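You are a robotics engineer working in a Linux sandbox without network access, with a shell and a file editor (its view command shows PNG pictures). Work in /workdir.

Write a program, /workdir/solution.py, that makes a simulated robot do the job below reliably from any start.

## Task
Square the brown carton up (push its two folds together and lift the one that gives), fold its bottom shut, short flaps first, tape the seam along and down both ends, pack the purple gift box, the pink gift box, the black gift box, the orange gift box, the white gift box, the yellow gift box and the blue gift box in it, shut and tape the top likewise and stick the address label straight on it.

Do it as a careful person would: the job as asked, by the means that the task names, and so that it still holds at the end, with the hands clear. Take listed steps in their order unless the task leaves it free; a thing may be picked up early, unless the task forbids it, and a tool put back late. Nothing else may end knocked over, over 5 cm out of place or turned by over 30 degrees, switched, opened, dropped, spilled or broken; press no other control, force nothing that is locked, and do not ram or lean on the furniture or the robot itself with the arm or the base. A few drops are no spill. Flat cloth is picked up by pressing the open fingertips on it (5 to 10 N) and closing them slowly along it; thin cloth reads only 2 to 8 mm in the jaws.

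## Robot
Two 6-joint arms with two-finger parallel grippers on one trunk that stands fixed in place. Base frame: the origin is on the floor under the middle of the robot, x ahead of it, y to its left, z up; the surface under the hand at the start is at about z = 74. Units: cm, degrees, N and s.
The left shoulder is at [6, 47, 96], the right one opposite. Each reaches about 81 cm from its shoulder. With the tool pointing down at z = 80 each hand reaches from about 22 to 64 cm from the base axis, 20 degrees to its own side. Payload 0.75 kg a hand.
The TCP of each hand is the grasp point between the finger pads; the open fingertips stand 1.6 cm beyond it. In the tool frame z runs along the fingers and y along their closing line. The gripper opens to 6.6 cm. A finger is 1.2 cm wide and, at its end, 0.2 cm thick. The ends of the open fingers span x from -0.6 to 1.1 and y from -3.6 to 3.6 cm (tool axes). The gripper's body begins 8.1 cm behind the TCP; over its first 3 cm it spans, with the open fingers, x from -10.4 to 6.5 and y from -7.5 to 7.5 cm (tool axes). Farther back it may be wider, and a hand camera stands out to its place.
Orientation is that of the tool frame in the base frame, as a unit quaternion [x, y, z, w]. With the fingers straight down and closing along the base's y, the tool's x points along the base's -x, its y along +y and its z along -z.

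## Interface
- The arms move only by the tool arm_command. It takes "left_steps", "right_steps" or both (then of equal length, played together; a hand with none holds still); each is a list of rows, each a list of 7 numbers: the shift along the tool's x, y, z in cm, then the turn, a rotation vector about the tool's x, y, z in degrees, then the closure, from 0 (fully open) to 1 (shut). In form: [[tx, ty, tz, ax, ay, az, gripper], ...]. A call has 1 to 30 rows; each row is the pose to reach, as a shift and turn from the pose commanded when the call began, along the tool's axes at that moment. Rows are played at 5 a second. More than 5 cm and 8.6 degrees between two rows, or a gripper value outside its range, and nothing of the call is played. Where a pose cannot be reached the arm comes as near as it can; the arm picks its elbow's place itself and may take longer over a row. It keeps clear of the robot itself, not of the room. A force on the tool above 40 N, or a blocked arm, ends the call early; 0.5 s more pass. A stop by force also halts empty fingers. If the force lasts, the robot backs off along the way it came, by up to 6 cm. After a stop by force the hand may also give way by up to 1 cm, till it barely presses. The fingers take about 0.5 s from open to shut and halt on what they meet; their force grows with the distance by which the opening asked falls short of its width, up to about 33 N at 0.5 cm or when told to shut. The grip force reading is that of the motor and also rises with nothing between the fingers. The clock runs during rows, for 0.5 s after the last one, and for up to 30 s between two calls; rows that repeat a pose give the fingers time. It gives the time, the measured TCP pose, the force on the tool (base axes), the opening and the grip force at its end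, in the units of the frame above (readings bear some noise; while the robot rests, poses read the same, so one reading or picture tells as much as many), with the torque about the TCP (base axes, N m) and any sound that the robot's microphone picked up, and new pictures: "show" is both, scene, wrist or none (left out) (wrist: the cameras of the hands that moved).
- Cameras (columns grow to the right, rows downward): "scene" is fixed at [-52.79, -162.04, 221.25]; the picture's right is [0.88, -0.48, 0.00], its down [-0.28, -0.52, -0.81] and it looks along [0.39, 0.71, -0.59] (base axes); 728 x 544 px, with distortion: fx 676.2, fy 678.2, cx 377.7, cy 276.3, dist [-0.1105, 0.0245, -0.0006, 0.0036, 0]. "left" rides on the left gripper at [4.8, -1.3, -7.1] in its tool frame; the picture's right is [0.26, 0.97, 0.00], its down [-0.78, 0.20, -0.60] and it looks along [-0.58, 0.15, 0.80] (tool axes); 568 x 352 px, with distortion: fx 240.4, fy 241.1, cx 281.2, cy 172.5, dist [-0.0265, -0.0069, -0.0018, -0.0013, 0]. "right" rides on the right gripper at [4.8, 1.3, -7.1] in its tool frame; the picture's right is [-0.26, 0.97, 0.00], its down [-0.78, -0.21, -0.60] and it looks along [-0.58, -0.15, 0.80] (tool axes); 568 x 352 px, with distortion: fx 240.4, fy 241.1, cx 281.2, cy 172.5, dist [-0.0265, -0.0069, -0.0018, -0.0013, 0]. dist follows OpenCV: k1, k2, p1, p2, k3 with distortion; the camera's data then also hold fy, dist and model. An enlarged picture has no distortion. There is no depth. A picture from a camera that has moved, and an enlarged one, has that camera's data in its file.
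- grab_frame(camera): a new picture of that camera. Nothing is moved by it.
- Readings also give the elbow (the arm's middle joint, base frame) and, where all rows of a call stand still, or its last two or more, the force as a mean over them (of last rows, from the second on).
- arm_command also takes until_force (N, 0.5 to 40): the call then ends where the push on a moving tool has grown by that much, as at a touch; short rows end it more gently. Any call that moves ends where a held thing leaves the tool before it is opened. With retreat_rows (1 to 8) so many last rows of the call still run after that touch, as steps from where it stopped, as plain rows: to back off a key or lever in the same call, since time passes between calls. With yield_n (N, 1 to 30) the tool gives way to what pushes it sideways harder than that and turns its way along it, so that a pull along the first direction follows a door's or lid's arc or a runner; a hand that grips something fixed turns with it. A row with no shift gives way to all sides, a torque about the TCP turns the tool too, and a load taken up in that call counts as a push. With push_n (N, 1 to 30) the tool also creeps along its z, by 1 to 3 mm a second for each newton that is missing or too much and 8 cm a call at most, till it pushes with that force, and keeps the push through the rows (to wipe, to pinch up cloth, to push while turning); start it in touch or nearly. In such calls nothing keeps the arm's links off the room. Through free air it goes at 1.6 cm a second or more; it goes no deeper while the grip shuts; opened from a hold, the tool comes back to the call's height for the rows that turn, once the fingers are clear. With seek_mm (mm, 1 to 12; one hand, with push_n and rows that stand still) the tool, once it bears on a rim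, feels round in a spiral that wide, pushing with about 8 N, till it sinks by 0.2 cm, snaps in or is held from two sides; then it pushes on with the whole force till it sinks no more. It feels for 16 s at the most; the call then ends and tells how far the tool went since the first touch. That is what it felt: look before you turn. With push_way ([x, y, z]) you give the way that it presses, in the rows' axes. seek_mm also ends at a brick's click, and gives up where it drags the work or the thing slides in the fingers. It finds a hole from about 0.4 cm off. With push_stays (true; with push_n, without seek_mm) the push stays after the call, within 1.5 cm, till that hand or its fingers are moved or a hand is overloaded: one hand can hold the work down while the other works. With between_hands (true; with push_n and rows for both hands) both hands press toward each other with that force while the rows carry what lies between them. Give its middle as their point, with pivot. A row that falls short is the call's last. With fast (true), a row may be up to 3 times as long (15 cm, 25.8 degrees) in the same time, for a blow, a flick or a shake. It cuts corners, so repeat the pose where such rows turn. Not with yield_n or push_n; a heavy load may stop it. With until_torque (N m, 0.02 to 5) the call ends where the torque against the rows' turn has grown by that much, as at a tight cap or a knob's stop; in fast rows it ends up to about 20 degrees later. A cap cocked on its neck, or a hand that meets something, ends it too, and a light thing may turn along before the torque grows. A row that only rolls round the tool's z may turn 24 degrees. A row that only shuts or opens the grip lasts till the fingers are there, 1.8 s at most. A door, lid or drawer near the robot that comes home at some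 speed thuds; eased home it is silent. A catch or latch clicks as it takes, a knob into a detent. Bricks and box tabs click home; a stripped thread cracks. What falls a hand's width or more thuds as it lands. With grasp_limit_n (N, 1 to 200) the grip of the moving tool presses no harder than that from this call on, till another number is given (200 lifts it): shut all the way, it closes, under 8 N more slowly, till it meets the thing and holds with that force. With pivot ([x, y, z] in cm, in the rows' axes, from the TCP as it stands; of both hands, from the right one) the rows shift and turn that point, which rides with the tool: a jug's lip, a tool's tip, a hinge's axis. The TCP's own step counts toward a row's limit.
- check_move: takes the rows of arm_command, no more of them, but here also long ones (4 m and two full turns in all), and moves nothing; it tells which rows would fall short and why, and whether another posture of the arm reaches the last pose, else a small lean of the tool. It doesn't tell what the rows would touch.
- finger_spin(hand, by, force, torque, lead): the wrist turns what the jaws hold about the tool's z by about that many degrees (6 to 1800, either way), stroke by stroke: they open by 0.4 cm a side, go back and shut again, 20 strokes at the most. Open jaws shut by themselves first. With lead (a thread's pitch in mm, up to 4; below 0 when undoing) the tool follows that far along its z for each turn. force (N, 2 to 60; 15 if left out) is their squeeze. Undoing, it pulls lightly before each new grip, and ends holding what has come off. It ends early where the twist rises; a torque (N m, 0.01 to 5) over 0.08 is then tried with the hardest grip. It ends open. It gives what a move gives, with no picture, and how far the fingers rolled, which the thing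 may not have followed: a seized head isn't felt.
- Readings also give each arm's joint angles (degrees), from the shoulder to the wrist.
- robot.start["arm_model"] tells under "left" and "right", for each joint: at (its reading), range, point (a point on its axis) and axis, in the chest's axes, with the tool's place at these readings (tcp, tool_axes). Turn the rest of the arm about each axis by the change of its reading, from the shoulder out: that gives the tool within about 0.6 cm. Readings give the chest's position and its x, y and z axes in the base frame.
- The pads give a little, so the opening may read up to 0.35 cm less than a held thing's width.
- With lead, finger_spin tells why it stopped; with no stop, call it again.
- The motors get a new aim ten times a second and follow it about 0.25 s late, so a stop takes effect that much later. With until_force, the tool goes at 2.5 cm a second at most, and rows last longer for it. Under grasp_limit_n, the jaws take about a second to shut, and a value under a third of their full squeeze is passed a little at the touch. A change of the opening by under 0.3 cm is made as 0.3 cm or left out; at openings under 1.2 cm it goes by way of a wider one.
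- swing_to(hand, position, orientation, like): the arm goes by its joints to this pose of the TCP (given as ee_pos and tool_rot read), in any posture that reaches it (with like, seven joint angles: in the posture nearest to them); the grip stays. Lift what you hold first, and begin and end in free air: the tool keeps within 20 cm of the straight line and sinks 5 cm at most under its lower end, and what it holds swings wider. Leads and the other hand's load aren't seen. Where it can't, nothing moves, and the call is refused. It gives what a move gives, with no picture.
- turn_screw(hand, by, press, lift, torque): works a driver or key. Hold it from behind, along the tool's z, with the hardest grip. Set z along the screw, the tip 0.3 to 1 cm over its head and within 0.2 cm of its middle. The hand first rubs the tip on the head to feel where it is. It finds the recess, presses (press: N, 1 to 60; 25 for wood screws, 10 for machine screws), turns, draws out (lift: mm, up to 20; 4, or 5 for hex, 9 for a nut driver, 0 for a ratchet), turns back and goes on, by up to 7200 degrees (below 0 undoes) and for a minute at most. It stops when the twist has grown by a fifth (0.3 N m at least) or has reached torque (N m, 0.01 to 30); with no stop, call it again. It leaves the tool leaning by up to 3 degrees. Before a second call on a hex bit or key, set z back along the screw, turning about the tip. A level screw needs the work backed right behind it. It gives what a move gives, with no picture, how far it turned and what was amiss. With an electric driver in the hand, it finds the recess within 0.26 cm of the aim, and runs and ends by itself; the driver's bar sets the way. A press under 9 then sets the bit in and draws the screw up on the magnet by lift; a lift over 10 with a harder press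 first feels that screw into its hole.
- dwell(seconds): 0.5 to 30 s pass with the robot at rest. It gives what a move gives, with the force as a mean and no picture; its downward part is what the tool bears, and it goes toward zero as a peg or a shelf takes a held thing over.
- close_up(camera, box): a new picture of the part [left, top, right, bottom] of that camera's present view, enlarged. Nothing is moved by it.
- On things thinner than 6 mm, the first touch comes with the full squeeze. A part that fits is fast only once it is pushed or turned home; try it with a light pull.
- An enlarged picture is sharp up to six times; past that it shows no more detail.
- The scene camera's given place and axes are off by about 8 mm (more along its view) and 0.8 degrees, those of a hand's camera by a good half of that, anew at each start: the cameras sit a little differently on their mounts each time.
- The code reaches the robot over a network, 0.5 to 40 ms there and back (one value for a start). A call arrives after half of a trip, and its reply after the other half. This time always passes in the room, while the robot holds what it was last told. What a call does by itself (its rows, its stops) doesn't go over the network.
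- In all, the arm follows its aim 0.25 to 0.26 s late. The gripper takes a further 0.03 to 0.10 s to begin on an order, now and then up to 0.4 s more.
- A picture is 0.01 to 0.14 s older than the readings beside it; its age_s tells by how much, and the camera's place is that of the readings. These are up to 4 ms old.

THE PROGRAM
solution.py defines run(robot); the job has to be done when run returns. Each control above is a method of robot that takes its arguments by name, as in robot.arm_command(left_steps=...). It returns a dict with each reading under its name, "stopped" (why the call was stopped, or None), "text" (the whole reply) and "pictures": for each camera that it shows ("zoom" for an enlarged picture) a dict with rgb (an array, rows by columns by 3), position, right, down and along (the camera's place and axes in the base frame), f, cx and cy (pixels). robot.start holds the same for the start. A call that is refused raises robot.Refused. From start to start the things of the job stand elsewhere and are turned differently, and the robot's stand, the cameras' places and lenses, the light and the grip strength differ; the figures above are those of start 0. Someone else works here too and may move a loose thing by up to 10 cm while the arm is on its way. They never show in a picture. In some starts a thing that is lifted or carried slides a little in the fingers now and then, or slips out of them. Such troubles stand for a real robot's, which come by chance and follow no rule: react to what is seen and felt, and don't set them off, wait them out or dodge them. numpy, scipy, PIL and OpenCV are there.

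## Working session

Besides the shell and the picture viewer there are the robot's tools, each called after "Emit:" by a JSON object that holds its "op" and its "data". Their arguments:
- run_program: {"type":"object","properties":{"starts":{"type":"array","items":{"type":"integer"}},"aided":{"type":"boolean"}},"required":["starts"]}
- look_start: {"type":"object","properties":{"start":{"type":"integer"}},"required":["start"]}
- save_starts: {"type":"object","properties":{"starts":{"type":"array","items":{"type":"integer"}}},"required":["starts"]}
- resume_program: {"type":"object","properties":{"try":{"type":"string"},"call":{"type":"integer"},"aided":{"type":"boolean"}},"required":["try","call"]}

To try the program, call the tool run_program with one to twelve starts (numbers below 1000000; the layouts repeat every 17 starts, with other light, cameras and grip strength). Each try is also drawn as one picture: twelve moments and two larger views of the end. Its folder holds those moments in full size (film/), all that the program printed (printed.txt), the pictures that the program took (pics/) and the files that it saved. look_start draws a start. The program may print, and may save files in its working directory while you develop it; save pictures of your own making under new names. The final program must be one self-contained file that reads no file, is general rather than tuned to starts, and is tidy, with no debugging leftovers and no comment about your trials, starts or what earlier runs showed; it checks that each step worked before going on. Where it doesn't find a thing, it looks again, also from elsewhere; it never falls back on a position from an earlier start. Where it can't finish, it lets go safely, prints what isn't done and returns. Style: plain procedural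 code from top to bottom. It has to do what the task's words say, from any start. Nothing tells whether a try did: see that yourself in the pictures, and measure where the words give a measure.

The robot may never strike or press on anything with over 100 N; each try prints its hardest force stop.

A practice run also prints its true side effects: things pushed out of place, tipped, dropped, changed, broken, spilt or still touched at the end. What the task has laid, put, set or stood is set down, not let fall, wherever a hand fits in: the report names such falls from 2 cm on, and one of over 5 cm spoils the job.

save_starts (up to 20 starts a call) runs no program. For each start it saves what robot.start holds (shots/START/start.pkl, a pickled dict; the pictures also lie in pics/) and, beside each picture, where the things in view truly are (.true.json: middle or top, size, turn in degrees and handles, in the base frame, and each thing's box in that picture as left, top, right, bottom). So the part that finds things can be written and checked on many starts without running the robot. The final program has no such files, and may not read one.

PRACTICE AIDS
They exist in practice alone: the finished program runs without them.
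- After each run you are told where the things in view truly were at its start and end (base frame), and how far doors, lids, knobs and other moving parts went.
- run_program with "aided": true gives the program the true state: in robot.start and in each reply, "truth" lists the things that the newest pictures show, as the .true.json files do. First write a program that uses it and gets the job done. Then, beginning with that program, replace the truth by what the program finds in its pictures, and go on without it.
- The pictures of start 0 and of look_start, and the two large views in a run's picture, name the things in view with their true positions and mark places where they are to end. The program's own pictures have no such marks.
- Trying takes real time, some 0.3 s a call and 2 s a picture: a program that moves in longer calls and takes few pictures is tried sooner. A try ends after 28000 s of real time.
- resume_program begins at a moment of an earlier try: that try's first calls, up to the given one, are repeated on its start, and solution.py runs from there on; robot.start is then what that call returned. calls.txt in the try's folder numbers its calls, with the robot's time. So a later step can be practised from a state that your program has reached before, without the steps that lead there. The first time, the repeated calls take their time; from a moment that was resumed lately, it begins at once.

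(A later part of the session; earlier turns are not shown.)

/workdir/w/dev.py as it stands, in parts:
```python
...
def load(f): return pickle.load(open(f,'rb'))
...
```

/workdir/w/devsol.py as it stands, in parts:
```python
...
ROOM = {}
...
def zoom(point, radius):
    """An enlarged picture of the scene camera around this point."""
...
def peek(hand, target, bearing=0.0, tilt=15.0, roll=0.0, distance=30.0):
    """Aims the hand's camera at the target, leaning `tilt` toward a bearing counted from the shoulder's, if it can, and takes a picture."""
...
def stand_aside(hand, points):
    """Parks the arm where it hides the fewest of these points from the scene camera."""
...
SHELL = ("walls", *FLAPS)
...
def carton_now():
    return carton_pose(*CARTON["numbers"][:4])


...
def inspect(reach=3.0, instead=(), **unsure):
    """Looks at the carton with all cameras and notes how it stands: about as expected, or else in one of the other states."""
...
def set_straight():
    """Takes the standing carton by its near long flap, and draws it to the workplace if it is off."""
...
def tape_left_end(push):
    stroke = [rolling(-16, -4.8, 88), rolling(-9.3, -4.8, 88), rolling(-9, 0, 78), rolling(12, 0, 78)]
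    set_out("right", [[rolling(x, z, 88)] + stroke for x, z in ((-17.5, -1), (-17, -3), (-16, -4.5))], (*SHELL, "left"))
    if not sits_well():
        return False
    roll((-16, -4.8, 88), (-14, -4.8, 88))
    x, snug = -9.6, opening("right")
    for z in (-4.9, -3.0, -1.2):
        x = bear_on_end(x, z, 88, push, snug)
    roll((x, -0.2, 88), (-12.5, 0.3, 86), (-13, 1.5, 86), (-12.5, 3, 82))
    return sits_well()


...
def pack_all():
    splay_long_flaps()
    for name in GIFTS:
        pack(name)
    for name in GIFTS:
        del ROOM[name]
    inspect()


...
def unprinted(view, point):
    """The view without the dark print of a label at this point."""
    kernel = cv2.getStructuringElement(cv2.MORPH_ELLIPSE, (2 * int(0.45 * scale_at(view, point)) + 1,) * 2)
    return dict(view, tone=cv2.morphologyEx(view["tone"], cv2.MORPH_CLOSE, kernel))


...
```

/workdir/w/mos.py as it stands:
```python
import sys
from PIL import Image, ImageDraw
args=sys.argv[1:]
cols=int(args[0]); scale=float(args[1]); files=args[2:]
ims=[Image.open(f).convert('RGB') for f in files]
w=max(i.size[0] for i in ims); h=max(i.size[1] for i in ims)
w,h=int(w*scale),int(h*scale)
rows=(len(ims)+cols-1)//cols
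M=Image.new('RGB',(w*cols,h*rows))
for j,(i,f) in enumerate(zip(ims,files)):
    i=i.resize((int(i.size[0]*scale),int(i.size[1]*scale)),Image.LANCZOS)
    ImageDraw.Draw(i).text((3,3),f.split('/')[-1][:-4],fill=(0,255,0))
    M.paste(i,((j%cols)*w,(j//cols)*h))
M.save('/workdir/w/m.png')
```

View /workdir/runs/165_start433/film.png

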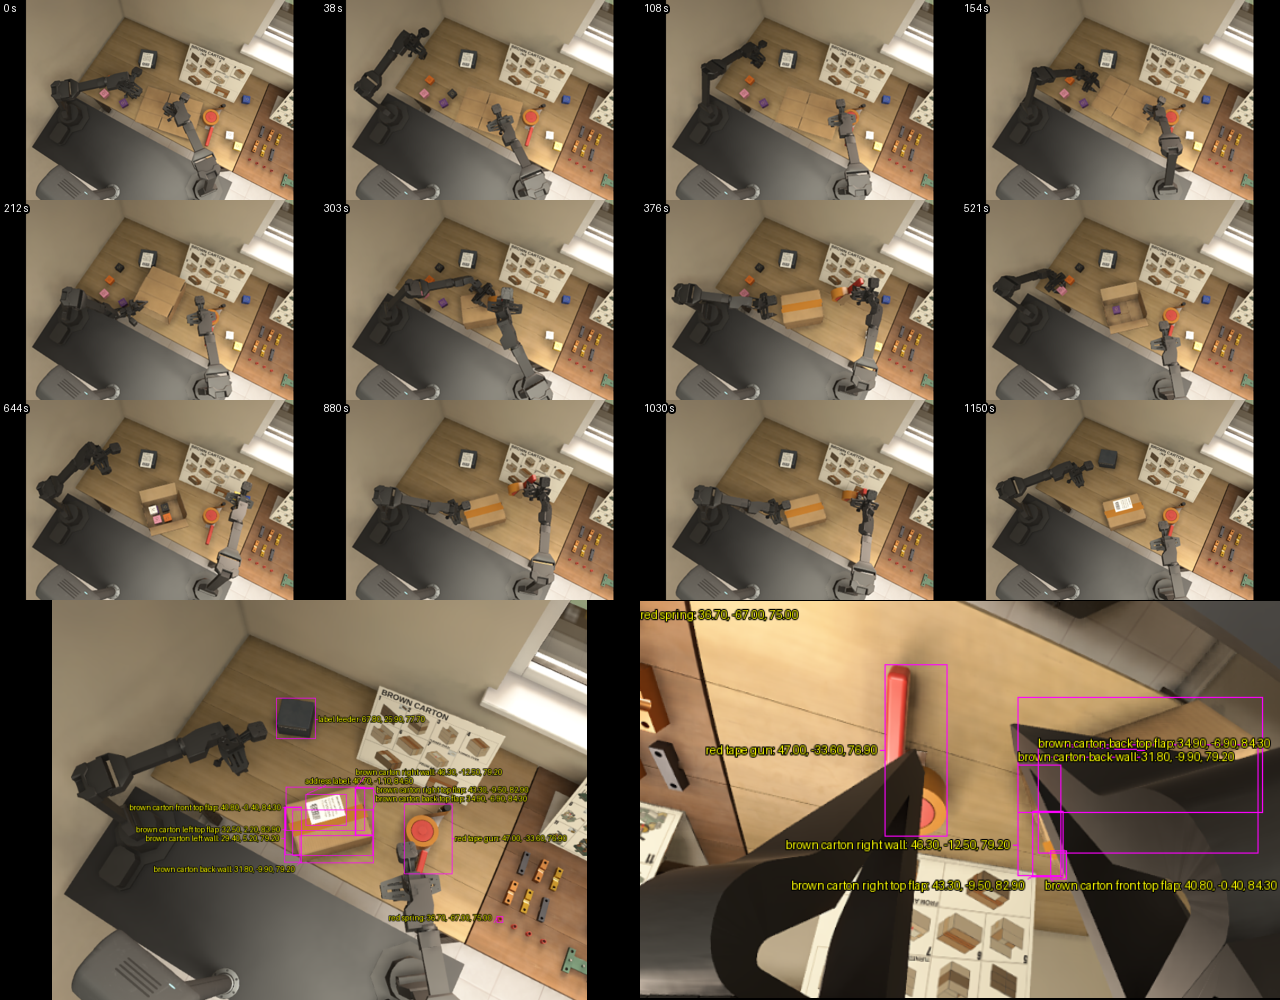

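```bash
cd /workdir && ls runs/164_start436/ | grep -E "^[lrz]3[0-3].*png" | tr '\n' ' '; python3 w/mos.py 2 1 runs/164_start436/l312.png runs/164_start436/l318.png runs/164_start436/l324.png runs/164_start436/z319.png; python3 - <<'EOF'
import pickle, numpy as np
np.set_printoptions(precision=1, suppress=True, linewidth=200)
for n in ("l312","l318","l324","l328"):
    try: p=pickle.load(open("/workdir/runs/164_start436/%s.pkl"%n,"rb"))
    except Exception as e: print(e); continue
    print(n,{k:v for k,v in p["cal"]["places"].items()}, p["position"], p["q"]["left"], p["w"])
L=pickle.load(open("/workdir/runs/164_start436/log.pkl","rb"))
for l in L:
    if 285<=l[7]<=330: print(l[7],l[0],l[1],l[3],l[5])
EOF
```

```text
l305.png l312.png l318.png l324.png l328.png l332.png l339.png z306.png z319.png l312 {'easel': array([66.6,  4.8,  5.1]), 'feeder': array([ 53.5,  34.6, -83.5]), 'pink': array([26.8, 35.8, 12.6]), 'orange': array([37.7, 36.7, 62.7]), 'white': array([ 36.1, -45.8,   5.6]), 'yellow': array([ 72.5, -36.9,  71.7]), 'blue': array([ 65. , -26.9,   1. ]), 'black': array([51.7, 50.1,  3.8]), 'gun': array([ 40.1, -32.2,   6.7])} [25.8 34.9 92.5] [ 19.2   5.  131.6   8.8  57.5  22.3] {'left': 6.55, 'right': 0.0}
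l318 {'easel': array([66.6,  4.8,  5.1]), 'feeder': array([ 53.5,  34.6, -83.5]), 'pink': array([26.9, 35.2, 13. ]), 'orange': array([37.7, 36.7, 62.7]), 'white': array([ 36.1, -45.8,   5.6]), 'yellow': array([ 72.5, -36.9,  71.7]), 'blue': array([ 65. , -26.9,   1. ]), 'black': array([51.7, 50.1,  3.8]), 'gun': array([ 40.1, -32.2,   6.7])} [ 15.6  42.4 105.8] [ 22.3 -43.8 138.7   0.8  76.  -10.6] {'left': 6.55, 'right': 0.0}
l324 {'easel': array([66.6,  4.8,  5.1]), 'feeder': array([ 53.5,  34.6, -83.5]), 'pink': array([26.4, 29.4, 13.4]), 'orange': array([37.8, 36.6, 62.4]), 'white': array([ 36.1, -45.8,   5.6]), 'yellow': array([ 72.5, -36.9,  71.7]), 'blue': array([ 65. , -26.9,   1. ]), 'black': array([51.7, 50.1,  3.8]), 'gun': array([ 40.1, -32.2,   6.7])} [25.4 28.5 92.4] [ 30.2   8.2 127.   11.8  57.2  33. ] {'left': 6.55, 'right': 0.0}
l328 {'easel': array([66.6,  4.8,  5.1]), 'feeder': array([ 53.5,  34.6, -83.5]), 'pink': array([26.5, 29.3, 13.5]), 'orange': array([37.8, 36.6, 62.4]), 'white': array([ 36.1, -45.8,   5.6]), 'yellow': array([ 72.5, -36.9,  71.7]), 'blue': array([ 65. , -26.9,   1. ]), 'black': array([51.7, 50.1,  3.8]), 'gun': array([ 40.1, -32.2,   6.7])} [24.1 27.8 92.3] [ 32.8   7.3 128.6  12.5  56.2  34.5] {'left': 4.87, 'right': 0.0}
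291 left [ -1.5  20.5 124.2   0.   35.4  -1. ] [ -1.5  20.4 124.3   0.   35.7  -0.8] [2.3, 0.7, 2.7]
293 left [ -1.5  10.  121.8   0.   48.3  -1. ] [ -1.3  10.4 121.9  -0.2  47.6  -0.4] [0.3, 0.7, -4.4]
299 left [55.9 49.2 63.8  0.1 67.7  4.3] [55.9 49.8 63.1 -0.1 68.1  4.3] [5.2, -8.1, -1.8]
300 left [56.  50.3 64.5  0.1 65.9  4.4] [56.1 50.  64.1 -0.2 66.3  4.5] [0.0, -0.4, 7.8]
302 left [56.  47.1 63.5  0.1 70.1  4.4] [56.2 47.7 62.6 -0.2 70.3  4.8] [0.8, 1.3, -2.7]
303 left [58.7 30.5 63.3  0.1 64.9  7.1] [58.8 31.2 62.2 -0.3 65.7  7.6] [5.0, -8.6, 0.8]
316 left [ 20.3   5.6 130.8   9.8  56.6  27. ] [ 20.5   5.7 130.9   9.9  56.1  26.8] [-0.7, -0.2, -4.6]
325 left [ 32.6  18.6 130.6  16.   42.5  33.1] [ 32.7  18.8 130.2  16.1  42.9  33.2] [1.5, -0.8, 2.3]
327 left [ 32.6   6.8 128.4  13.   56.   37.7] [ 33.1   7.6 128.1  13.   55.6  37.9] [-1.1, 0.4, -4.6]
```

View /workdir/w/m.png

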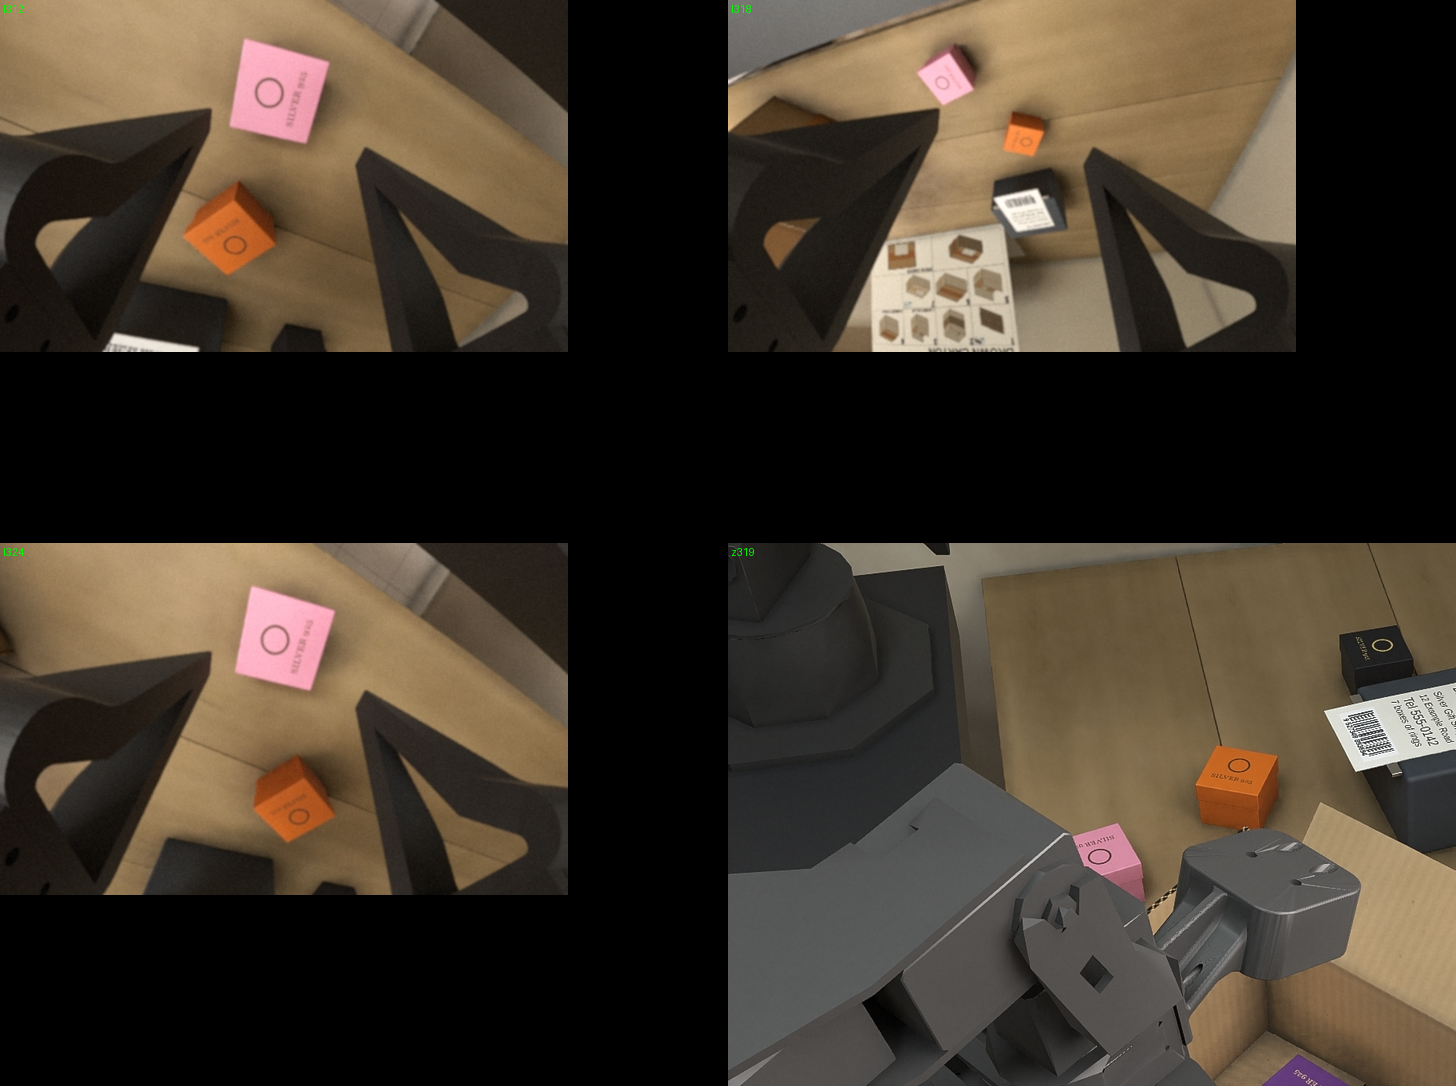

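```bash
cd /workdir && grep -v "^ *$" runs/164_start432/printed.txt | grep -v "press\|packed" | cut -c1-170 | head -90; python3 - <<'EOF'
import pickle, glob, numpy as np
np.set_printoptions(precision=1, suppress=True, linewidth=200)
for f in sorted(glob.glob("/workdir/runs/164_start432/ck*.pkl"), key=lambda f:int(f.split("ck")[-1][:-4])):
    c=pickle.load(open(f,"rb")); print(f[-10:], c["cal"]["gun"].get("home"), c["cal"]["places"].get("gun"))
EOF
```

```text
CHECKPOINT 42
== 0 lay_ready t=102 CHECKPOINT 65
stopped: stopped in row 8 (left hand): the force on the tool changed by as much as was asked; the commanded pose now lies on the row's line, as far along as the tool got
stopped: stopped in row 14 (right hand): the force on the tool changed by as much as was asked; the commanded pose now lies on the row's line, as far along as the tool go
inspect [ 33.    0.2 -95.1  -2.9  -0.4   0.1  -0.2  -0.7] [np.float64(0.67), np.float64(0.45), np.float64(0.55), np.float64(0.24)]
== 1 square t=153 CHECKPOINT 93
inspect [ 35.1  -1.1 -50.6  -2.6  -0.9   0.4   0.7  -2.4] [np.float64(0.57), np.float64(0.11)]
inspect [ 37.5  -4.  -50.2   1.9  -0.9  -0.2   0.4   0.1] [np.float64(0.79)]
== 2 stand_up t=199 CHECKPOINT 122
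inspect [ 37.4  -3.9 -50.6   2.2  -1.4  -1.2  98.7 100.2] [np.float64(0.71)]
== 3 crease_short_flaps t=229 CHECKPOINT 135
glance [ 37.4  -3.8 -51.7   2.4  89.9  91.3  98.7  99.9] 0.66
== 4 fold_long_flaps t=253 CHECKPOINT 148
gun [140.9   0.7   1.2  -0.4   0.2] 1.2 0.44
gun [135.    0.8   1.2  -0.1   0.4] 0.8 0.64
gun [141.8   0.8   1.2  -0.1   0.5] 1.0 0.69
gun [140.7   1.    1.   -0.1   0.5] 0.6 0.86
gun [142.1   1.1   1.1  -0.5   0.9] 0.9 0.62
glance [ 37.3  -3.7 -52.    1.1  90.4  90.   98.8 100.7] 0.67
glance [ 37.2  -3.7 -51.3   1.9  79.8  78.9  98.6 100.4] 0.58
glance [ 37.5  -3.7 -51.8   1.7  90.3  92.2  98.5  99.5] 0.73
   slope (-6, -6) 0.9730287130297177
gun [141.6   1.3   1.2   0.8  -1.1] 0.2 0.69
gun [143.5   1.2   1.1  -0.3  -2.3] 0.4 0.69
inspect [ 37.8  -4.  -52.4   2.5  91.4  88.9  98.9 100.3] [np.float64(0.65)]
tape {'left': False, 'corner': True, 'right': True, 'top': np.True_}
glance [ 38.   -3.9 -52.3   2.5  87.9  90.6  98.9 100.1] 0.63
gun [143.    0.9   1.2  -0.5   0.2] 0.9 0.37
gun [132.5   0.8   1.4   0.    0.5] 0.6 0.78
gun [143.5   0.9   1.4   0.1   0.5] 0.6 0.81
gun [142.7   1.1   1.1  -0.1   0.4] 0.6 0.84
gun [145.3   1.1   1.1  -0.5   0.6] 1.1 0.59
glance [ 37.7  -4.  -52.4   2.   92.8  89.7  99.   99.3] 0.76
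glance [ 37.7  -3.9 -52.8   1.2  94.1  88.4  99.   99.8] 0.61
glance [ 37.7  -4.1 -52.8   1.7  89.4  92.6  98.9 100. ] 0.77
   slope (-6, -6) 0.9725073753899985
gun [141.7   1.3   1.3   0.4  -1. ] 0.3 0.67
gun [143.7   1.3   1.1  -0.1  -2.7] 0.4 0.74
inspect [ 38.1  -4.3 -53.3   2.5  91.3  89.1  99.1 100.2] [np.float64(0.7)]
tape {'left': True, 'corner': True, 'right': True, 'top': np.True_}
== 5 tape_shut t=528 CHECKPOINT 353
inspect [ 41.3  -3.2 -90.   -0.7   1.2   0.8   0.4  -0.7] [np.float64(0.69), np.float64(0.17)]
== 6 tip_over t=551 CHECKPOINT 367
inspect [ 37.2  -3.4 -50.3  -1.5   2.2   1.2   0.8  -0.3] [np.float64(0.72), np.float64(0.2)]
== 7 stand_up t=575 CHECKPOINT 382
inspect [ 37.2  -3.4 -50.9  -1.8 -45.3 -42.5   1.    0.5] [np.float64(0.66)]
glance [ 37.7  -2.5 -49.9  -2.5 -43.9 -43.3   0.6  -1.7] 0.71
glance [ 37.7  -2.7 -50.4  -2.6 -44.2 -41.5  -0.7  -0.5] 0.65
glance [ 37.5  -2.5 -50.4  -2.4 -44.2 -42.4   2.7  -1.5] 0.66
glance [ 37.6  -2.5 -50.5  -2.7 -44.1 -41.8   0.7  -1.6] 0.71
glance [ 37.6  -2.5 -50.4  -2.7 -44.2 -42.1   0.5  -1.4] 0.72
glance [ 37.7  -2.4 -50.2  -2.3 -44.6 -41.6   0.7  -1.7] 0.73
glance [ 37.5  -2.5 -50.5  -2.7 -43.8 -40.6   0.9  -1.8] 0.73
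inspect [ 37.9  -2.6 -50.2  -1.5 -42.9 -41.9   0.8   0.2] [np.float64(0.64)]
== 8 pack_all t=814 CHECKPOINT 548
glance [ 37.5  -2.5 -50.6  -2.6 -43.9 -41.7  99.5 104.3] 0.73
glance [ 37.7  -2.6 -50.2  -1.3  90.5  89.9  97.6 103.9] 0.8
== 9 fold_top_flaps t=890 CHECKPOINT 579
gun [143.2   0.7   1.2  -0.5   0.1] 1.3 0.42
gun [133.    0.8   1.2  -0.3   0.4] 0.9 0.7
gun [141.7   0.8   1.2  -0.1   0.6] 1.0 0.67
gun [142.1   0.8   1.1  -0.4   0.5] 0.8 0.56
gun [143.    1.2   1.1  -0.4   1.2] 0.7 0.62
glance [ 37.6  -2.5 -49.7  -2.2  90.5  88.4  98.  105. ] 0.71
glance [ 37.5  -2.5 -49.8  -1.7  91.5  89.4  97.7 103.7] 0.69
glance [ 37.5  -2.5 -50.   -1.9  88.4  86.3  97.5 103.7] 0.58
   slope (2, 8) 0.9693688104463408
gun [143.2   1.4   1.1   0.6  -1.1] 0.3 0.61
gun [144.6   1.4   1.1  -0.4  -0.6] 0.4 0.52
inspect [ 37.7  -2.9 -51.4  -2.   88.2  89.9  98.2 104.3] [np.float64(0.62)]
tape {'left': True, 'corner': True, 'right': False, 'top': np.True_}
gun [132.4   0.8   1.2  -0.    0.2] 0.6 0.77
gun [144.    0.9   1.1  -0.2   0.6] 0.7 0.73
   slope (-2, 4) 0.96761509622123
gun [144.4   1.    1.3   0.4  -0.9] 0.2 0.6
gun [146.7   1.1   1.3  -0.2  -1.3] 0.5 0.5
inspect [ 37.9  -3.1 -52.4  -3.   86.4  87.3  98.2 104.2] [np.float64(0.55)]
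tape {'left': True, 'corner': True, 'right': True, 'top': np.True_}
== 10 tape_shut t=1079 CHECKPOINT 725
style (30, 0, 1) 0.98
label [ 0.1  0.  -0.8  0.9 12.6  0.1  0.6] 0.96
inspect [ 38.1  -2.9 -51.7  -2.1  89.6  89.6  98.4 104.3] [np.float64(0.7)]
lies [ 0.2  0.  -1.8 -1.1] 0.82
== 11 stick_label t=1169 CHECKPOINT 799
ALL DONE
2/ck42.pkl [ 45.6 -32.7  30.2] [ 45.6 -32.7  30.2]
2/ck65.pkl [ 45.6 -32.7  30.2] [ 45.6 -32.7  30.2]
2/ck93.pkl [ 45.6 -32.7  30.2] [ 45.6 -32.7  30.2]
/ck122.pkl [ 45.6 -32.7  30.2] [ 45.6 -32.7  30.2]
/ck135.pkl [ 45.6 -32.7  30.2] [ 45.6 -32.7  30.2]
/ck148.pkl [ 45.6 -32.7  30.2] [ 45.6 -32.7  30.2]
/ck353.pkl [ 45.6 -32.7  30.2] [ 47.5 -31.6  30.3]
/ck367.pkl [ 45.6 -32.7  30.2] [ 47.5 -31.6  30.3]
/ck382.pkl [ 45.6 -32.7  30.2] [ 47.5 -31.6  30.3]
/ck548.pkl [ 45.6 -32.7  30.2] [ 47.5 -31.6  30.3]
/ck579.pkl [ 45.6 -32.7  30.2] [ 47.5 -31.6  30.3]
/ck725.pkl [ 45.6 -32.7  30.2] [ 46.8 -32.1  29.8]
/ck799.pkl [ 45.6 -32.7  30.2] [ 46.8 -32.1  29.8]
```

```bash
cd /workdir && grep -v "^ *$" runs/164_start426/printed.txt | grep -v "press\|packed" | cut -c1-170 | tail -42; cat src/label.py
```

```text
   slope (-6, -6) 0.9724949878906005
gun [144.4   1.6   1.8   1.1   0.3] 0.2 0.6
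gun [144.8   1.4   1.4   0.   -0.4] 0.5 0.68
stopped: out of reach
inspect [ 37.1  -2.2 -50.8   2.   87.5  92.5 100.6 101.5] [np.float64(0.63)]
tape {'left': True, 'corner': True, 'right': True, 'top': np.True_}
== 5 tape_shut t=527 CHECKPOINT 342
inspect [ 41.   -3.3 -89.2  -1.9  -2.9   5.2   0.9   0.5] [np.float64(0.65), np.float64(0.19)]
== 6 tip_over t=549 CHECKPOINT 356
inspect [ 36.8  -3.6 -50.   -2.1   0.5  -0.9  -1.4  -1. ] [np.float64(0.75), np.float64(0.22)]
== 7 stand_up t=574 CHECKPOINT 371
inspect [ 36.3  -3.9 -49.6  -2.2 -45.  -44.   -0.8  -1. ] [np.float64(0.67)]
glance [ 36.7  -3.3 -49.5  -2.5 -45.1 -42.5   0.7  -2.1] 0.68
glance [ 36.6  -3.5 -49.3  -1.9 -45.  -40.6  -1.6  -1.3] 0.73
glance [ 36.   -2.9 -49.2  -2.2 -44.6 -41.4  -0.6  -0.9] 0.8
glance [ 36.   -2.9 -49.   -2.1 -44.7 -39.6   1.3  -0.9] 0.82
glance [ 35.9  -3.  -49.1  -2.2 -44.4 -41.9   0.9  -1.4] 0.74
glance [ 35.6  -3.3 -49.1  -2.3 -44.3 -44.    2.8  -1.4] 0.74
glance [ 35.5  -3.3 -49.2  -2.3 -44.3 -42.3   1.2  -1.7] 0.76
inspect [ 35.5  -3.3 -49.   -2.1 -44.8 -41.7  -0.8  -1.2] [np.float64(0.69)]
== 8 pack_all t=814 CHECKPOINT 535
glance [ 35.6  -2.7 -47.6  -2.1 -44.5 -41.6 101.5 104.9] 0.83
glance [ 35.4  -2.9 -48.   -1.9  87.3  89.   97.5 105.5] 0.77
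== 9 fold_top_flaps t=889 CHECKPOINT 564
gun [146.3   1.    1.2  -0.2   0.1] 0.3 0.55
gun [146.1   1.7   1.3  -0.1   0.6] 0.2 0.68
gun [145.3   1.7   1.2   0.    1.8] 0.3 0.68
glance [ 35.5  -2.7 -48.1  -2.4  91.   90.1  98.  105.3] 0.64
glance [ 35.5  -2.8 -47.8  -2.5  90.3  89.8  97.7 103.4] 0.72
glance [ 35.7  -2.8 -48.2  -2.1  89.7  86.6  98.2 104.6] 0.63
   slope (2, 8) 0.968782599263461
gun [145.6   1.7   1.8   0.7  -0.2] 0.2 0.56
gun [147.1   1.8   1.4  -0.1  -1.6] 0.4 0.51
inspect [ 35.7  -3.1 -48.1  -1.9  90.2  89.2  98.1 105.2] [np.float64(0.59)]
tape {'left': True, 'corner': True, 'right': True, 'top': np.True_}
== 10 tape_shut t=997 CHECKPOINT 648
style (22, 0, 1) 0.98
label [-0.1 -0.1 -0.5  0.2 12.7  0.7  0.1] 0.7
inspect [ 36.7  -1.8 -46.5  -2.4  90.4  88.1  98.1 105.3] [np.float64(0.57)]
lies [ 0.1 -0.3  0.7 -7.1] 0.42
== 11 stick_label t=1082 CHECKPOINT 718
ALL DONE


# ---------------------------------------------------------------- the label

# Its frame: at the end that the feeder offers, with x along it.
LABEL, NIP, LABEL_Y = vec(11.4, 7.6), 1.5, 3.7
PITCHES = (22, 30, 40)


def label_sheet(L, bends):
    """The label as a solid, in thirds that are each bent down from the one before."""
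    slopes = np.radians(np.cumsum(bends)).repeat(2)
    spine = np.cumsum([(0, 0)] + [LABEL[0] / 6 * vec(np.cos(slope), -np.sin(slope)) for slope in slopes], 0)
    outline = np.vstack([spine, spine[::-1] + (0, 0.02)])
    return prism(L @ pose((0, 0, 0), rot_x(90)), np.roll(outline, 1, 0), -LABEL[1] / 2, LABEL[1] / 2)


def label_grip(pitch, slant, flip, slid=np.eye(4)):
    """The tool's pose on the label, which it bends down by `pitch` without twisting it."""
    return pose(NIP * X, rot_y(pitch)) @ inv(slid) @ put(TIP, (0, 0, 0), tool_axes(heading(slant), flip * UP))


def unprinted(view, point):
    """The view without the dark print of a label at this point."""
    kernel = cv2.getStructuringElement(cv2.MORPH_ELLIPSE, (2 * int(0.45 * scale_at(view, point)) + 1,) * 2)
    return dict(view, tone=cv2.morphologyEx(view["tone"], cv2.MORPH_CLOSE, kernel))


def offered_label(pulled=0.0, aside=0.0, yaw=0.0, bend=0.0):
    """The label on the feeder, drawn out so far: its solids, and its frame."""
    far = flat_pose(*PLACES["feeder"]) @ pose((aside, 3.1 - pulled, 7.5), rot_z(yaw - 90))
    sheet = label_sheet(far, (0, bend * np.clip(pulled / 3.8, 0, 1), bend))
    return [sheet], pose(sheet[:, 7].mean(0), far[:3, :3] @ rot_z(180))


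def find_label():
    """Looks how far the label has come out of the feeder."""
    point, views = apply(offered_label()[1], (2, 0, 0)), []
    for bearing, tilt in ((0, 20), (50, 40), (-50, 40)):
        views += [peek("left", point, bearing, tilt, distance=24), zoom(point, 14)]
        fits = [fit_edges(views, lambda x: offered_label(*x)[0], (pulled, 0, 0, bend), (1, 0.7, 5, 8), (16, 10, 6, 4, 3, 2))
                for pulled in np.arange(0, 7, 1.5) for bend in (3, 20)]
        numbers, _, share = max(fits, key=lambda fit: fit[2])
        print("offered", numbers.round(1), round(share, 2))
        if share > 0.55:
            return numbers
    raise Trouble("the label is lost")


def peeling_way(G, lie):
    L = offered_label(*lie)[1]
    back = shifted(L @ G, -4 * unit((L @ G)[:3, 2] * (1, 1, 0)))
    pull = [L @ pose((x, 0, z)) @ G for x, z in ((min(lie[0] - 6, -1), 1), (lie[0] - 10.5, 4), (lie[0] - 9, 12))]
    return [shifted(back, 5 * UP), back, L @ G] + pull


def laying_way(G):
    """The label's far end lands first, and the fingers come down on an arc about it."""
    reach = LABEL[0] - NIP
    places = [vec(LABEL[0] / 2 - NIP - reach * np.cos(angle), LABEL_Y, TOP + reach * np.sin(angle))
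              for angle in np.radians((42, 32, 24, 16, 9, 5))]
    return [carton_now() @ pose(place) @ G for place in [places[0] + 3 * UP] + places]


def carry_label(way, cm):
    """A label that bends may stop the move as if it were lost, so the hand goes on."""
    for T in way:
        if not move(left=T, cm=cm):
            move(left=T, cm=cm)


def held_label(slant, flip):
    """How the label has slid and turned in the left fingers, as the cameras show it; None if they hold none."""
    nip = at("left") @ inv(label_grip(0, slant, flip)) @ pose(NIP * X)
    slid = lambda x: pose((x[0], x[1], 0), rot_z(x[2]))
    model = lambda x: [label_sheet(nip @ slid(x) @ pose((-NIP, 0, x[5]), rot_x(x[6])), (x[3], x[4], x[4] / 2))]
    starts = [(out, 0, yaw, droop, 12, 0, 0) for yaw in (0, -12, 12, -25, 25, -38, 38) for out, droop in ((0, 0), (1.1, 0), (1.1, 25))]
    middle, views = apply(nip, (4.2, 0, -1)), []
    for count, (bearing, tilt) in enumerate(((0, 25), (-45, 40), (40, 45))):
        views += [unprinted(view, middle) for view in (peek("right", middle, bearing, tilt, distance=24), zoom(middle, 14))]
        if count:
            fits = [fit_edges(views, model, start, (0.7, 0.7, 7, 5, 8, 0.4, 4), (16, 10, 6, 4, 3, 2)) for start in starts]
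            numbers, _, share = max(fits, key=lambda fit: fit[2] - abs(fit[0][2]) / 600)
            print("label", numbers.round(1), round(share, 2))
            if share > 0.62 - 0.14 * (count - 1):
                return slid(numbers[:3] * (1, 1, abs(numbers[2]) > 1.5))
    return None


def laying_ways(slant, flip, slid=np.eye(4)):
    return [laying_way(label_grip(pitch, slant, flip, slid)) for pitch in PITCHES]


def take_label():
    """Peels the label off the feeder and brings it over the carton. Gives the left hand's ways to lay it straight."""
    holds, lie = [(slant, flip) for slant in (0, -20, 20, -35, 35, -50, 50) for flip in (1, -1)], np.zeros(4)
    for attempt in range(6):
        fingers("left", 0.6)
        stand_aside("right", carton_now()[None, :3, 3])
        styles = [(pitch, *hold) for hold in holds if rate("left", laying_ways(*hold), SHELL)[0] > 0.3 for pitch in PITCHES]
        merit, number, _, q = rate("left", [peeling_way(label_grip(*style), lie) for style in styles], ["feeder"], reach=8, gap=1.0)
        if merit < -0.3:
            break
        G, hold = label_grip(*styles[number]), styles[number][1:]
        print("style", styles[number], round(merit, 2))
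        travel("left", q)
        if not (lie.any() or still_there("left", "feeder", [look("left"), zoom(vec(*PLACES["feeder"][:2], TABLE + 6), 14)])):
            continue
        way = peeling_way(G, lie)
        move(left=way[1])
        move(left=way[2], cm=1.0)
        fingers("left", 1.0, 5, grasp_limit_n=200)
        carry_label(way[3:], 1.2)
        STATE["left"]["held"] = np.array([(*apply(inv(label_grip(0, *hold)), (x, y, -0.15 * x)), 2.0) for x in (4, 9) for y in (-2.5, 2.5)])
        set_out("left", laying_ways(*hold), SHELL)
        STATE["left"]["held"] = np.zeros((0, 4))
        slid = held_label(*hold)
        if slid is not None:
            return laying_ways(*hold, slid)
        lie = find_label()
    raise Trouble("could not peel the label off")


def dab(axes, x, y, depth=0.8):
    """The way of the shut right hand onto a place of the label."""
    return [carton_now() @ put(TIP, (x, LABEL_Y + y, TOP + z), axes) for z in (3, 1, -depth)]


def press_label(axes, places):
    for x, y in places:
        way = dab(axes, x, y)
        move(right=way[:2])
        move(right=way[2], cm=0.7, hold=2)
        move(right=way[0])


def label_lies():
    """Looks whether the label lies flat and straight on the carton's top."""
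    views = inspect()
    C = carton_now() @ pose((0, LABEL_Y, TOP + 0.05), rot_z(180))
    model = lambda x: [label_sheet(C @ pose((x[0], x[1], 0), rot_z(x[2])) @ pose((-LABEL[0] / 2, 0, 0)), (0, 0, -x[3]))]
    views = [unprinted(view, C[:3, 3]) for view in views + [peek("left", C[:3, 3], 40, 45, distance=22)]]
    fits = [fit_edges(views, model, (x, y, yaw, 0), (1, 1, 5, 10), (12, 8, 5, 3, 2)) for x, y, _ in disc(1.5, 1.5) for yaw in (0, -15, 15)]
    numbers, _, share = max(fits, key=lambda fit: fit[2])
    print("lies", numbers.round(1), round(share, 2))
    return share > 0.42 and abs(numbers[2]) < 8 and numbers[3] < 8


def stick_label():
    """Lays the label on the far half of the top, has the right hand keep it there while the left lets go, and presses it on."""
    ways = take_label()
    stand_aside("right", carton_now()[None, :3, 3])
    carry_label(set_out("left", ways, SHELL)[1:], 0.7)
    fingers("right", 1.0)
    options = [tool_axes(lean(unit(Y - 0.4 * X), slope), flip * X) for slope in (25, 35, 45) for flip in (1, -1)]
    ways = [[shifted(dab(axes, 3.8, 0)[0], 3 * UP)] + dab(axes, 3.8, 2.6) + dab(axes, 0, 0) for axes in options]
    axes = carton_now()[:3, :3].T @ set_out("right", ways, SHELL)[0][:3, :3]
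    press_label(axes, [(3.8, 0)])
    move(right=dab(axes, 0, 0), cm=0.8)
    fingers("left", 0.85)
    move(left=[shifted(goal("left"), rise * UP - back * inward("lefthand")) for back, rise in ((3.5, 0.7), (12, 9))], cm=1.0)
    move(right=dab(axes, 0, 0)[0])
    for attempt in range(2):
        press_label(axes, [(x, y) for x in (-3.8, 0, 3.8) for y in (0, -2.6, 2.6)])
        move(right=shifted(goal("right"), 6 * UP))
        if label_lies():
            return
        set_out("right", [dab(axes, 0, 0)[:1]])
    raise Trouble("the label does not lie flat and straight")
```

```bash
cd /workdir && ls runs/164_start426/ | grep -E "^[lrz](6[5-9]|7).*png" | tr '\n' ' '; cd runs/164_start426; python3 ../../w/mos.py 3 0.9 $(ls | grep -E "^[lrz](6[5-9]|7).*png" | sort -k1.2 | tail -12 | sed 's#^#/workdir/runs/164_start426/#'); ls -la /workdir/w/m.png
```

```text
l652.png l713.png l718.png r662.png r665.png r715.png z653.png z663.png z666.png z716.png -rw-r--r-- 1 agent agent 3271725 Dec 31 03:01 /workdir/w/m.png
```

View /workdir/w/m.png

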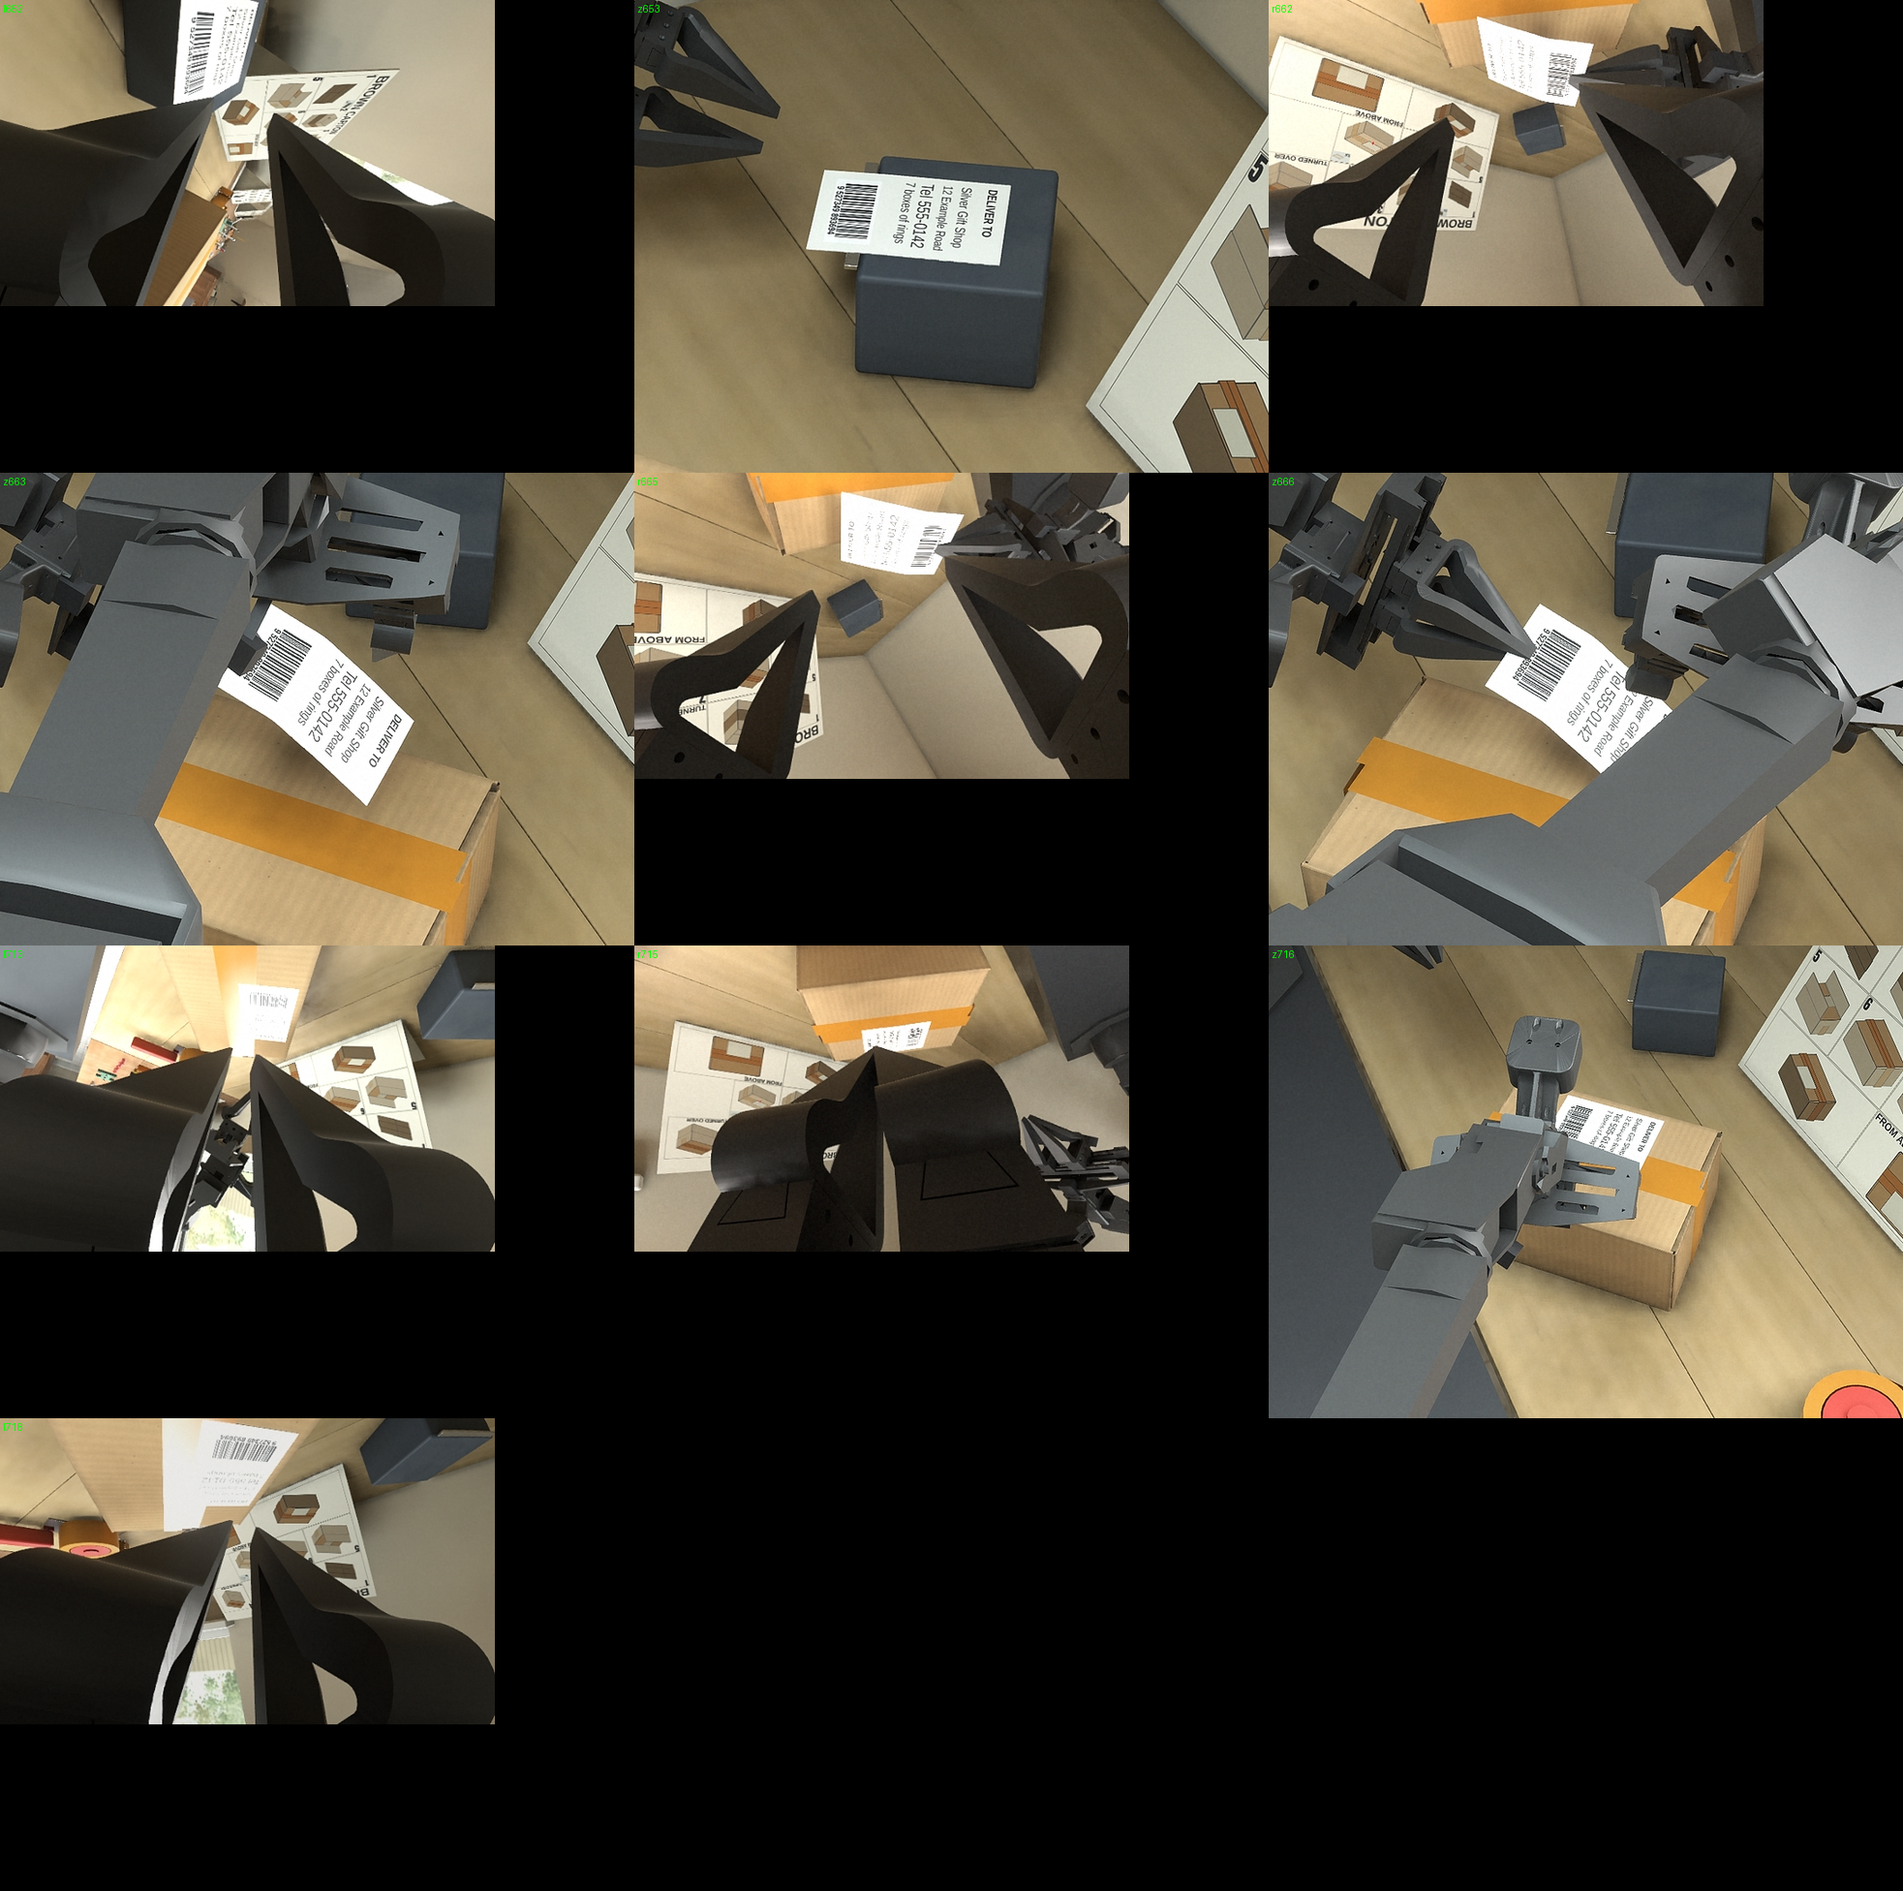

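```bash
cd /workdir && grep -n "def stand_aside" -A22 src/*.py | cut -d- -f3- | head -40; grep -n "def peek" -A25 src/*.py | cut -d- -f3- | head -40; python3 - <<'EOF'
import sys; sys.path.insert(0,'/workdir/w'); from ed import *
sub('pack', """        del ROOM[name]
    inspect()""", """        del ROOM[name]
    inspect()
    set_straight()""")
sub('tape', """for x, z in ((-17.5, -1), (-17, -3), (-16, -4.5))], (*SHELL, "left"))""", """for x, z in ((-17.5, -1), (-17, -3), (-16, -4.5))], (*SHELL, "left"), gap=4.0)""")
sub('label', """    views = [unprinted(view, C[:3, 3]) for view in views + [peek("left", C[:3, 3], 40, 45, distance=22)]]
""", """    stand_aside("right", carton_now()[None, :3, 3])
    views = [unprinted(view, C[:3, 3]) for view in views + [peek("left", C[:3, 3], 40, 45, distance=22), zoom(C[:3, 3], 14)]]
""")
EOF
diff -r src src_v163
```

```text
src/survey.py:45:def stand_aside(hand, points):
    """Parks the arm where it hides the fewest of these points from the scene camera."""
    eye, gaps = eye_of(STATE["scene"])[:3, 3], gauge(hand)
    lines = (points - eye) / np.linalg.norm(points - eye, axis=1)[:, None]

    def cost(q):
        balls = arm_balls(hand, q)
        centres = balls[:, :3] - eye
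        covered = ((centres ** 2).sum(1) - (lines @ centres.T) ** 2 < balls[:, 3] ** 2).any(1)
        return covered.mean() + sweep(joints(hand), q) / 2000

    parks = [vec(waist, shoulder, pitch - shoulder, 0, 175 - pitch, 0) for waist in (-30, -10, 10, 35)
             for shoulder in (-50, -25, 0) for pitch in (60, 80, 100)]
    travel(hand, min((q for q in parks if gaps(q).min() > BERTH), key=cost, default=joints(hand)))


def landmarks(view):
    """The lines of sight, in the camera's frame, of small features in the picture, and a code for each."""
    grey = cv2.createCLAHE(2.0, (4, 4)).apply(cv2.cvtColor(view["rgb"], cv2.COLOR_RGB2GRAY))
    free = cv2.resize(cv2.erode((view["arms"] > 900).astype(np.uint8), None), grey.shape[::-1], interpolation=cv2.INTER_NEAREST)
    points, codes = cv2.SIFT_create(900, contrastThreshold=0.02, enable_precise_upscale=True).detectAndCompute(grey, free)
    return rays(dict(view, eye=np.eye(4)), [point.pt for point in points]), np.sqrt(codes / codes.sum(1)[:, None])

src/survey.py:31:def peek(hand, target, bearing=0.0, tilt=15.0, roll=0.0, distance=30.0):
    """Aims the hand's camera at the target, leaning `tilt` toward a bearing counted from the shoulder's, if it can, and takes a picture."""
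    outward = bearing_of(target - SHOULDER[hand])
    ways = []
    for share, more, further in [(s, m, f) for s, m in ((1, 0), (0.6, 0), (0.6, 15), (0.3, 30), (0, 45)) for f in (0, -5, 6)]:
        along = unit(lean(heading(outward + bearing * SIDE[hand]), tilt * share) + heading(outward) * np.tan(np.radians(more)))
        point = MOUNT[hand][:3, 3] + unit((-0.25, 0, 1)) * (distance + further)
        ways.append([put(point, target, facing(hand, target, along, roll * SIDE[hand]))])
    merit, _, _, q = rate(hand, ways, reach=8.0, gap=BERTH)
    if merit > 0:
        travel(hand, q)
    return look(hand)


def stand_aside(hand, points):
    """Parks the arm where it hides the fewest of these points from the scene camera."""
    eye, gaps = eye_of(STATE["scene"])[:3, 3], gauge(hand)
    lines = (points - eye) / np.linalg.norm(points - eye, axis=1)[:, None]

    def cost(q):
        balls = arm_balls(hand, q)
        centres = balls[:, :3] - eye
        covered = ((centres ** 2).sum(1) - (lines @ centres.T) ** 2 < balls[:, 3] ** 2).any(1)
        return covered.mean() + sweep(joints(hand), q) / 2000

    parks = [vec(waist, shoulder, pitch - shoulder, 0, 175 - pitch, 0) for waist in (-30, -10, 10, 35)
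diff -r src/label.py src_v163/label.py
142,143c142
<     stand_aside("right", carton_now()[None, :3, 3])
<     views = [unprinted(view, C[:3, 3]) for view in views + [peek("left", C[:3, 3], 40, 45, distance=22), zoom(C[:3, 3], 14)]]
---
>     views = [unprinted(view, C[:3, 3]) for view in views + [peek("left", C[:3, 3], 40, 45, distance=22)]]
diff -r src/pack.py src_v163/pack.py
94d93
<     set_straight()
diff -r src/tape.py src_v163/tape.py
244c244
<     set_out("right", [[rolling(x, z, 88)] + stroke for x, z in ((-17.5, -1), (-17, -3), (-16, -4.5))], (*SHELL, "left"), gap=4.0)
---
>     set_out("right", [[rolling(x, z, 88)] + stroke for x, z in ((-17.5, -1), (-17, -3), (-16, -4.5))], (*SHELL, "left"))
```

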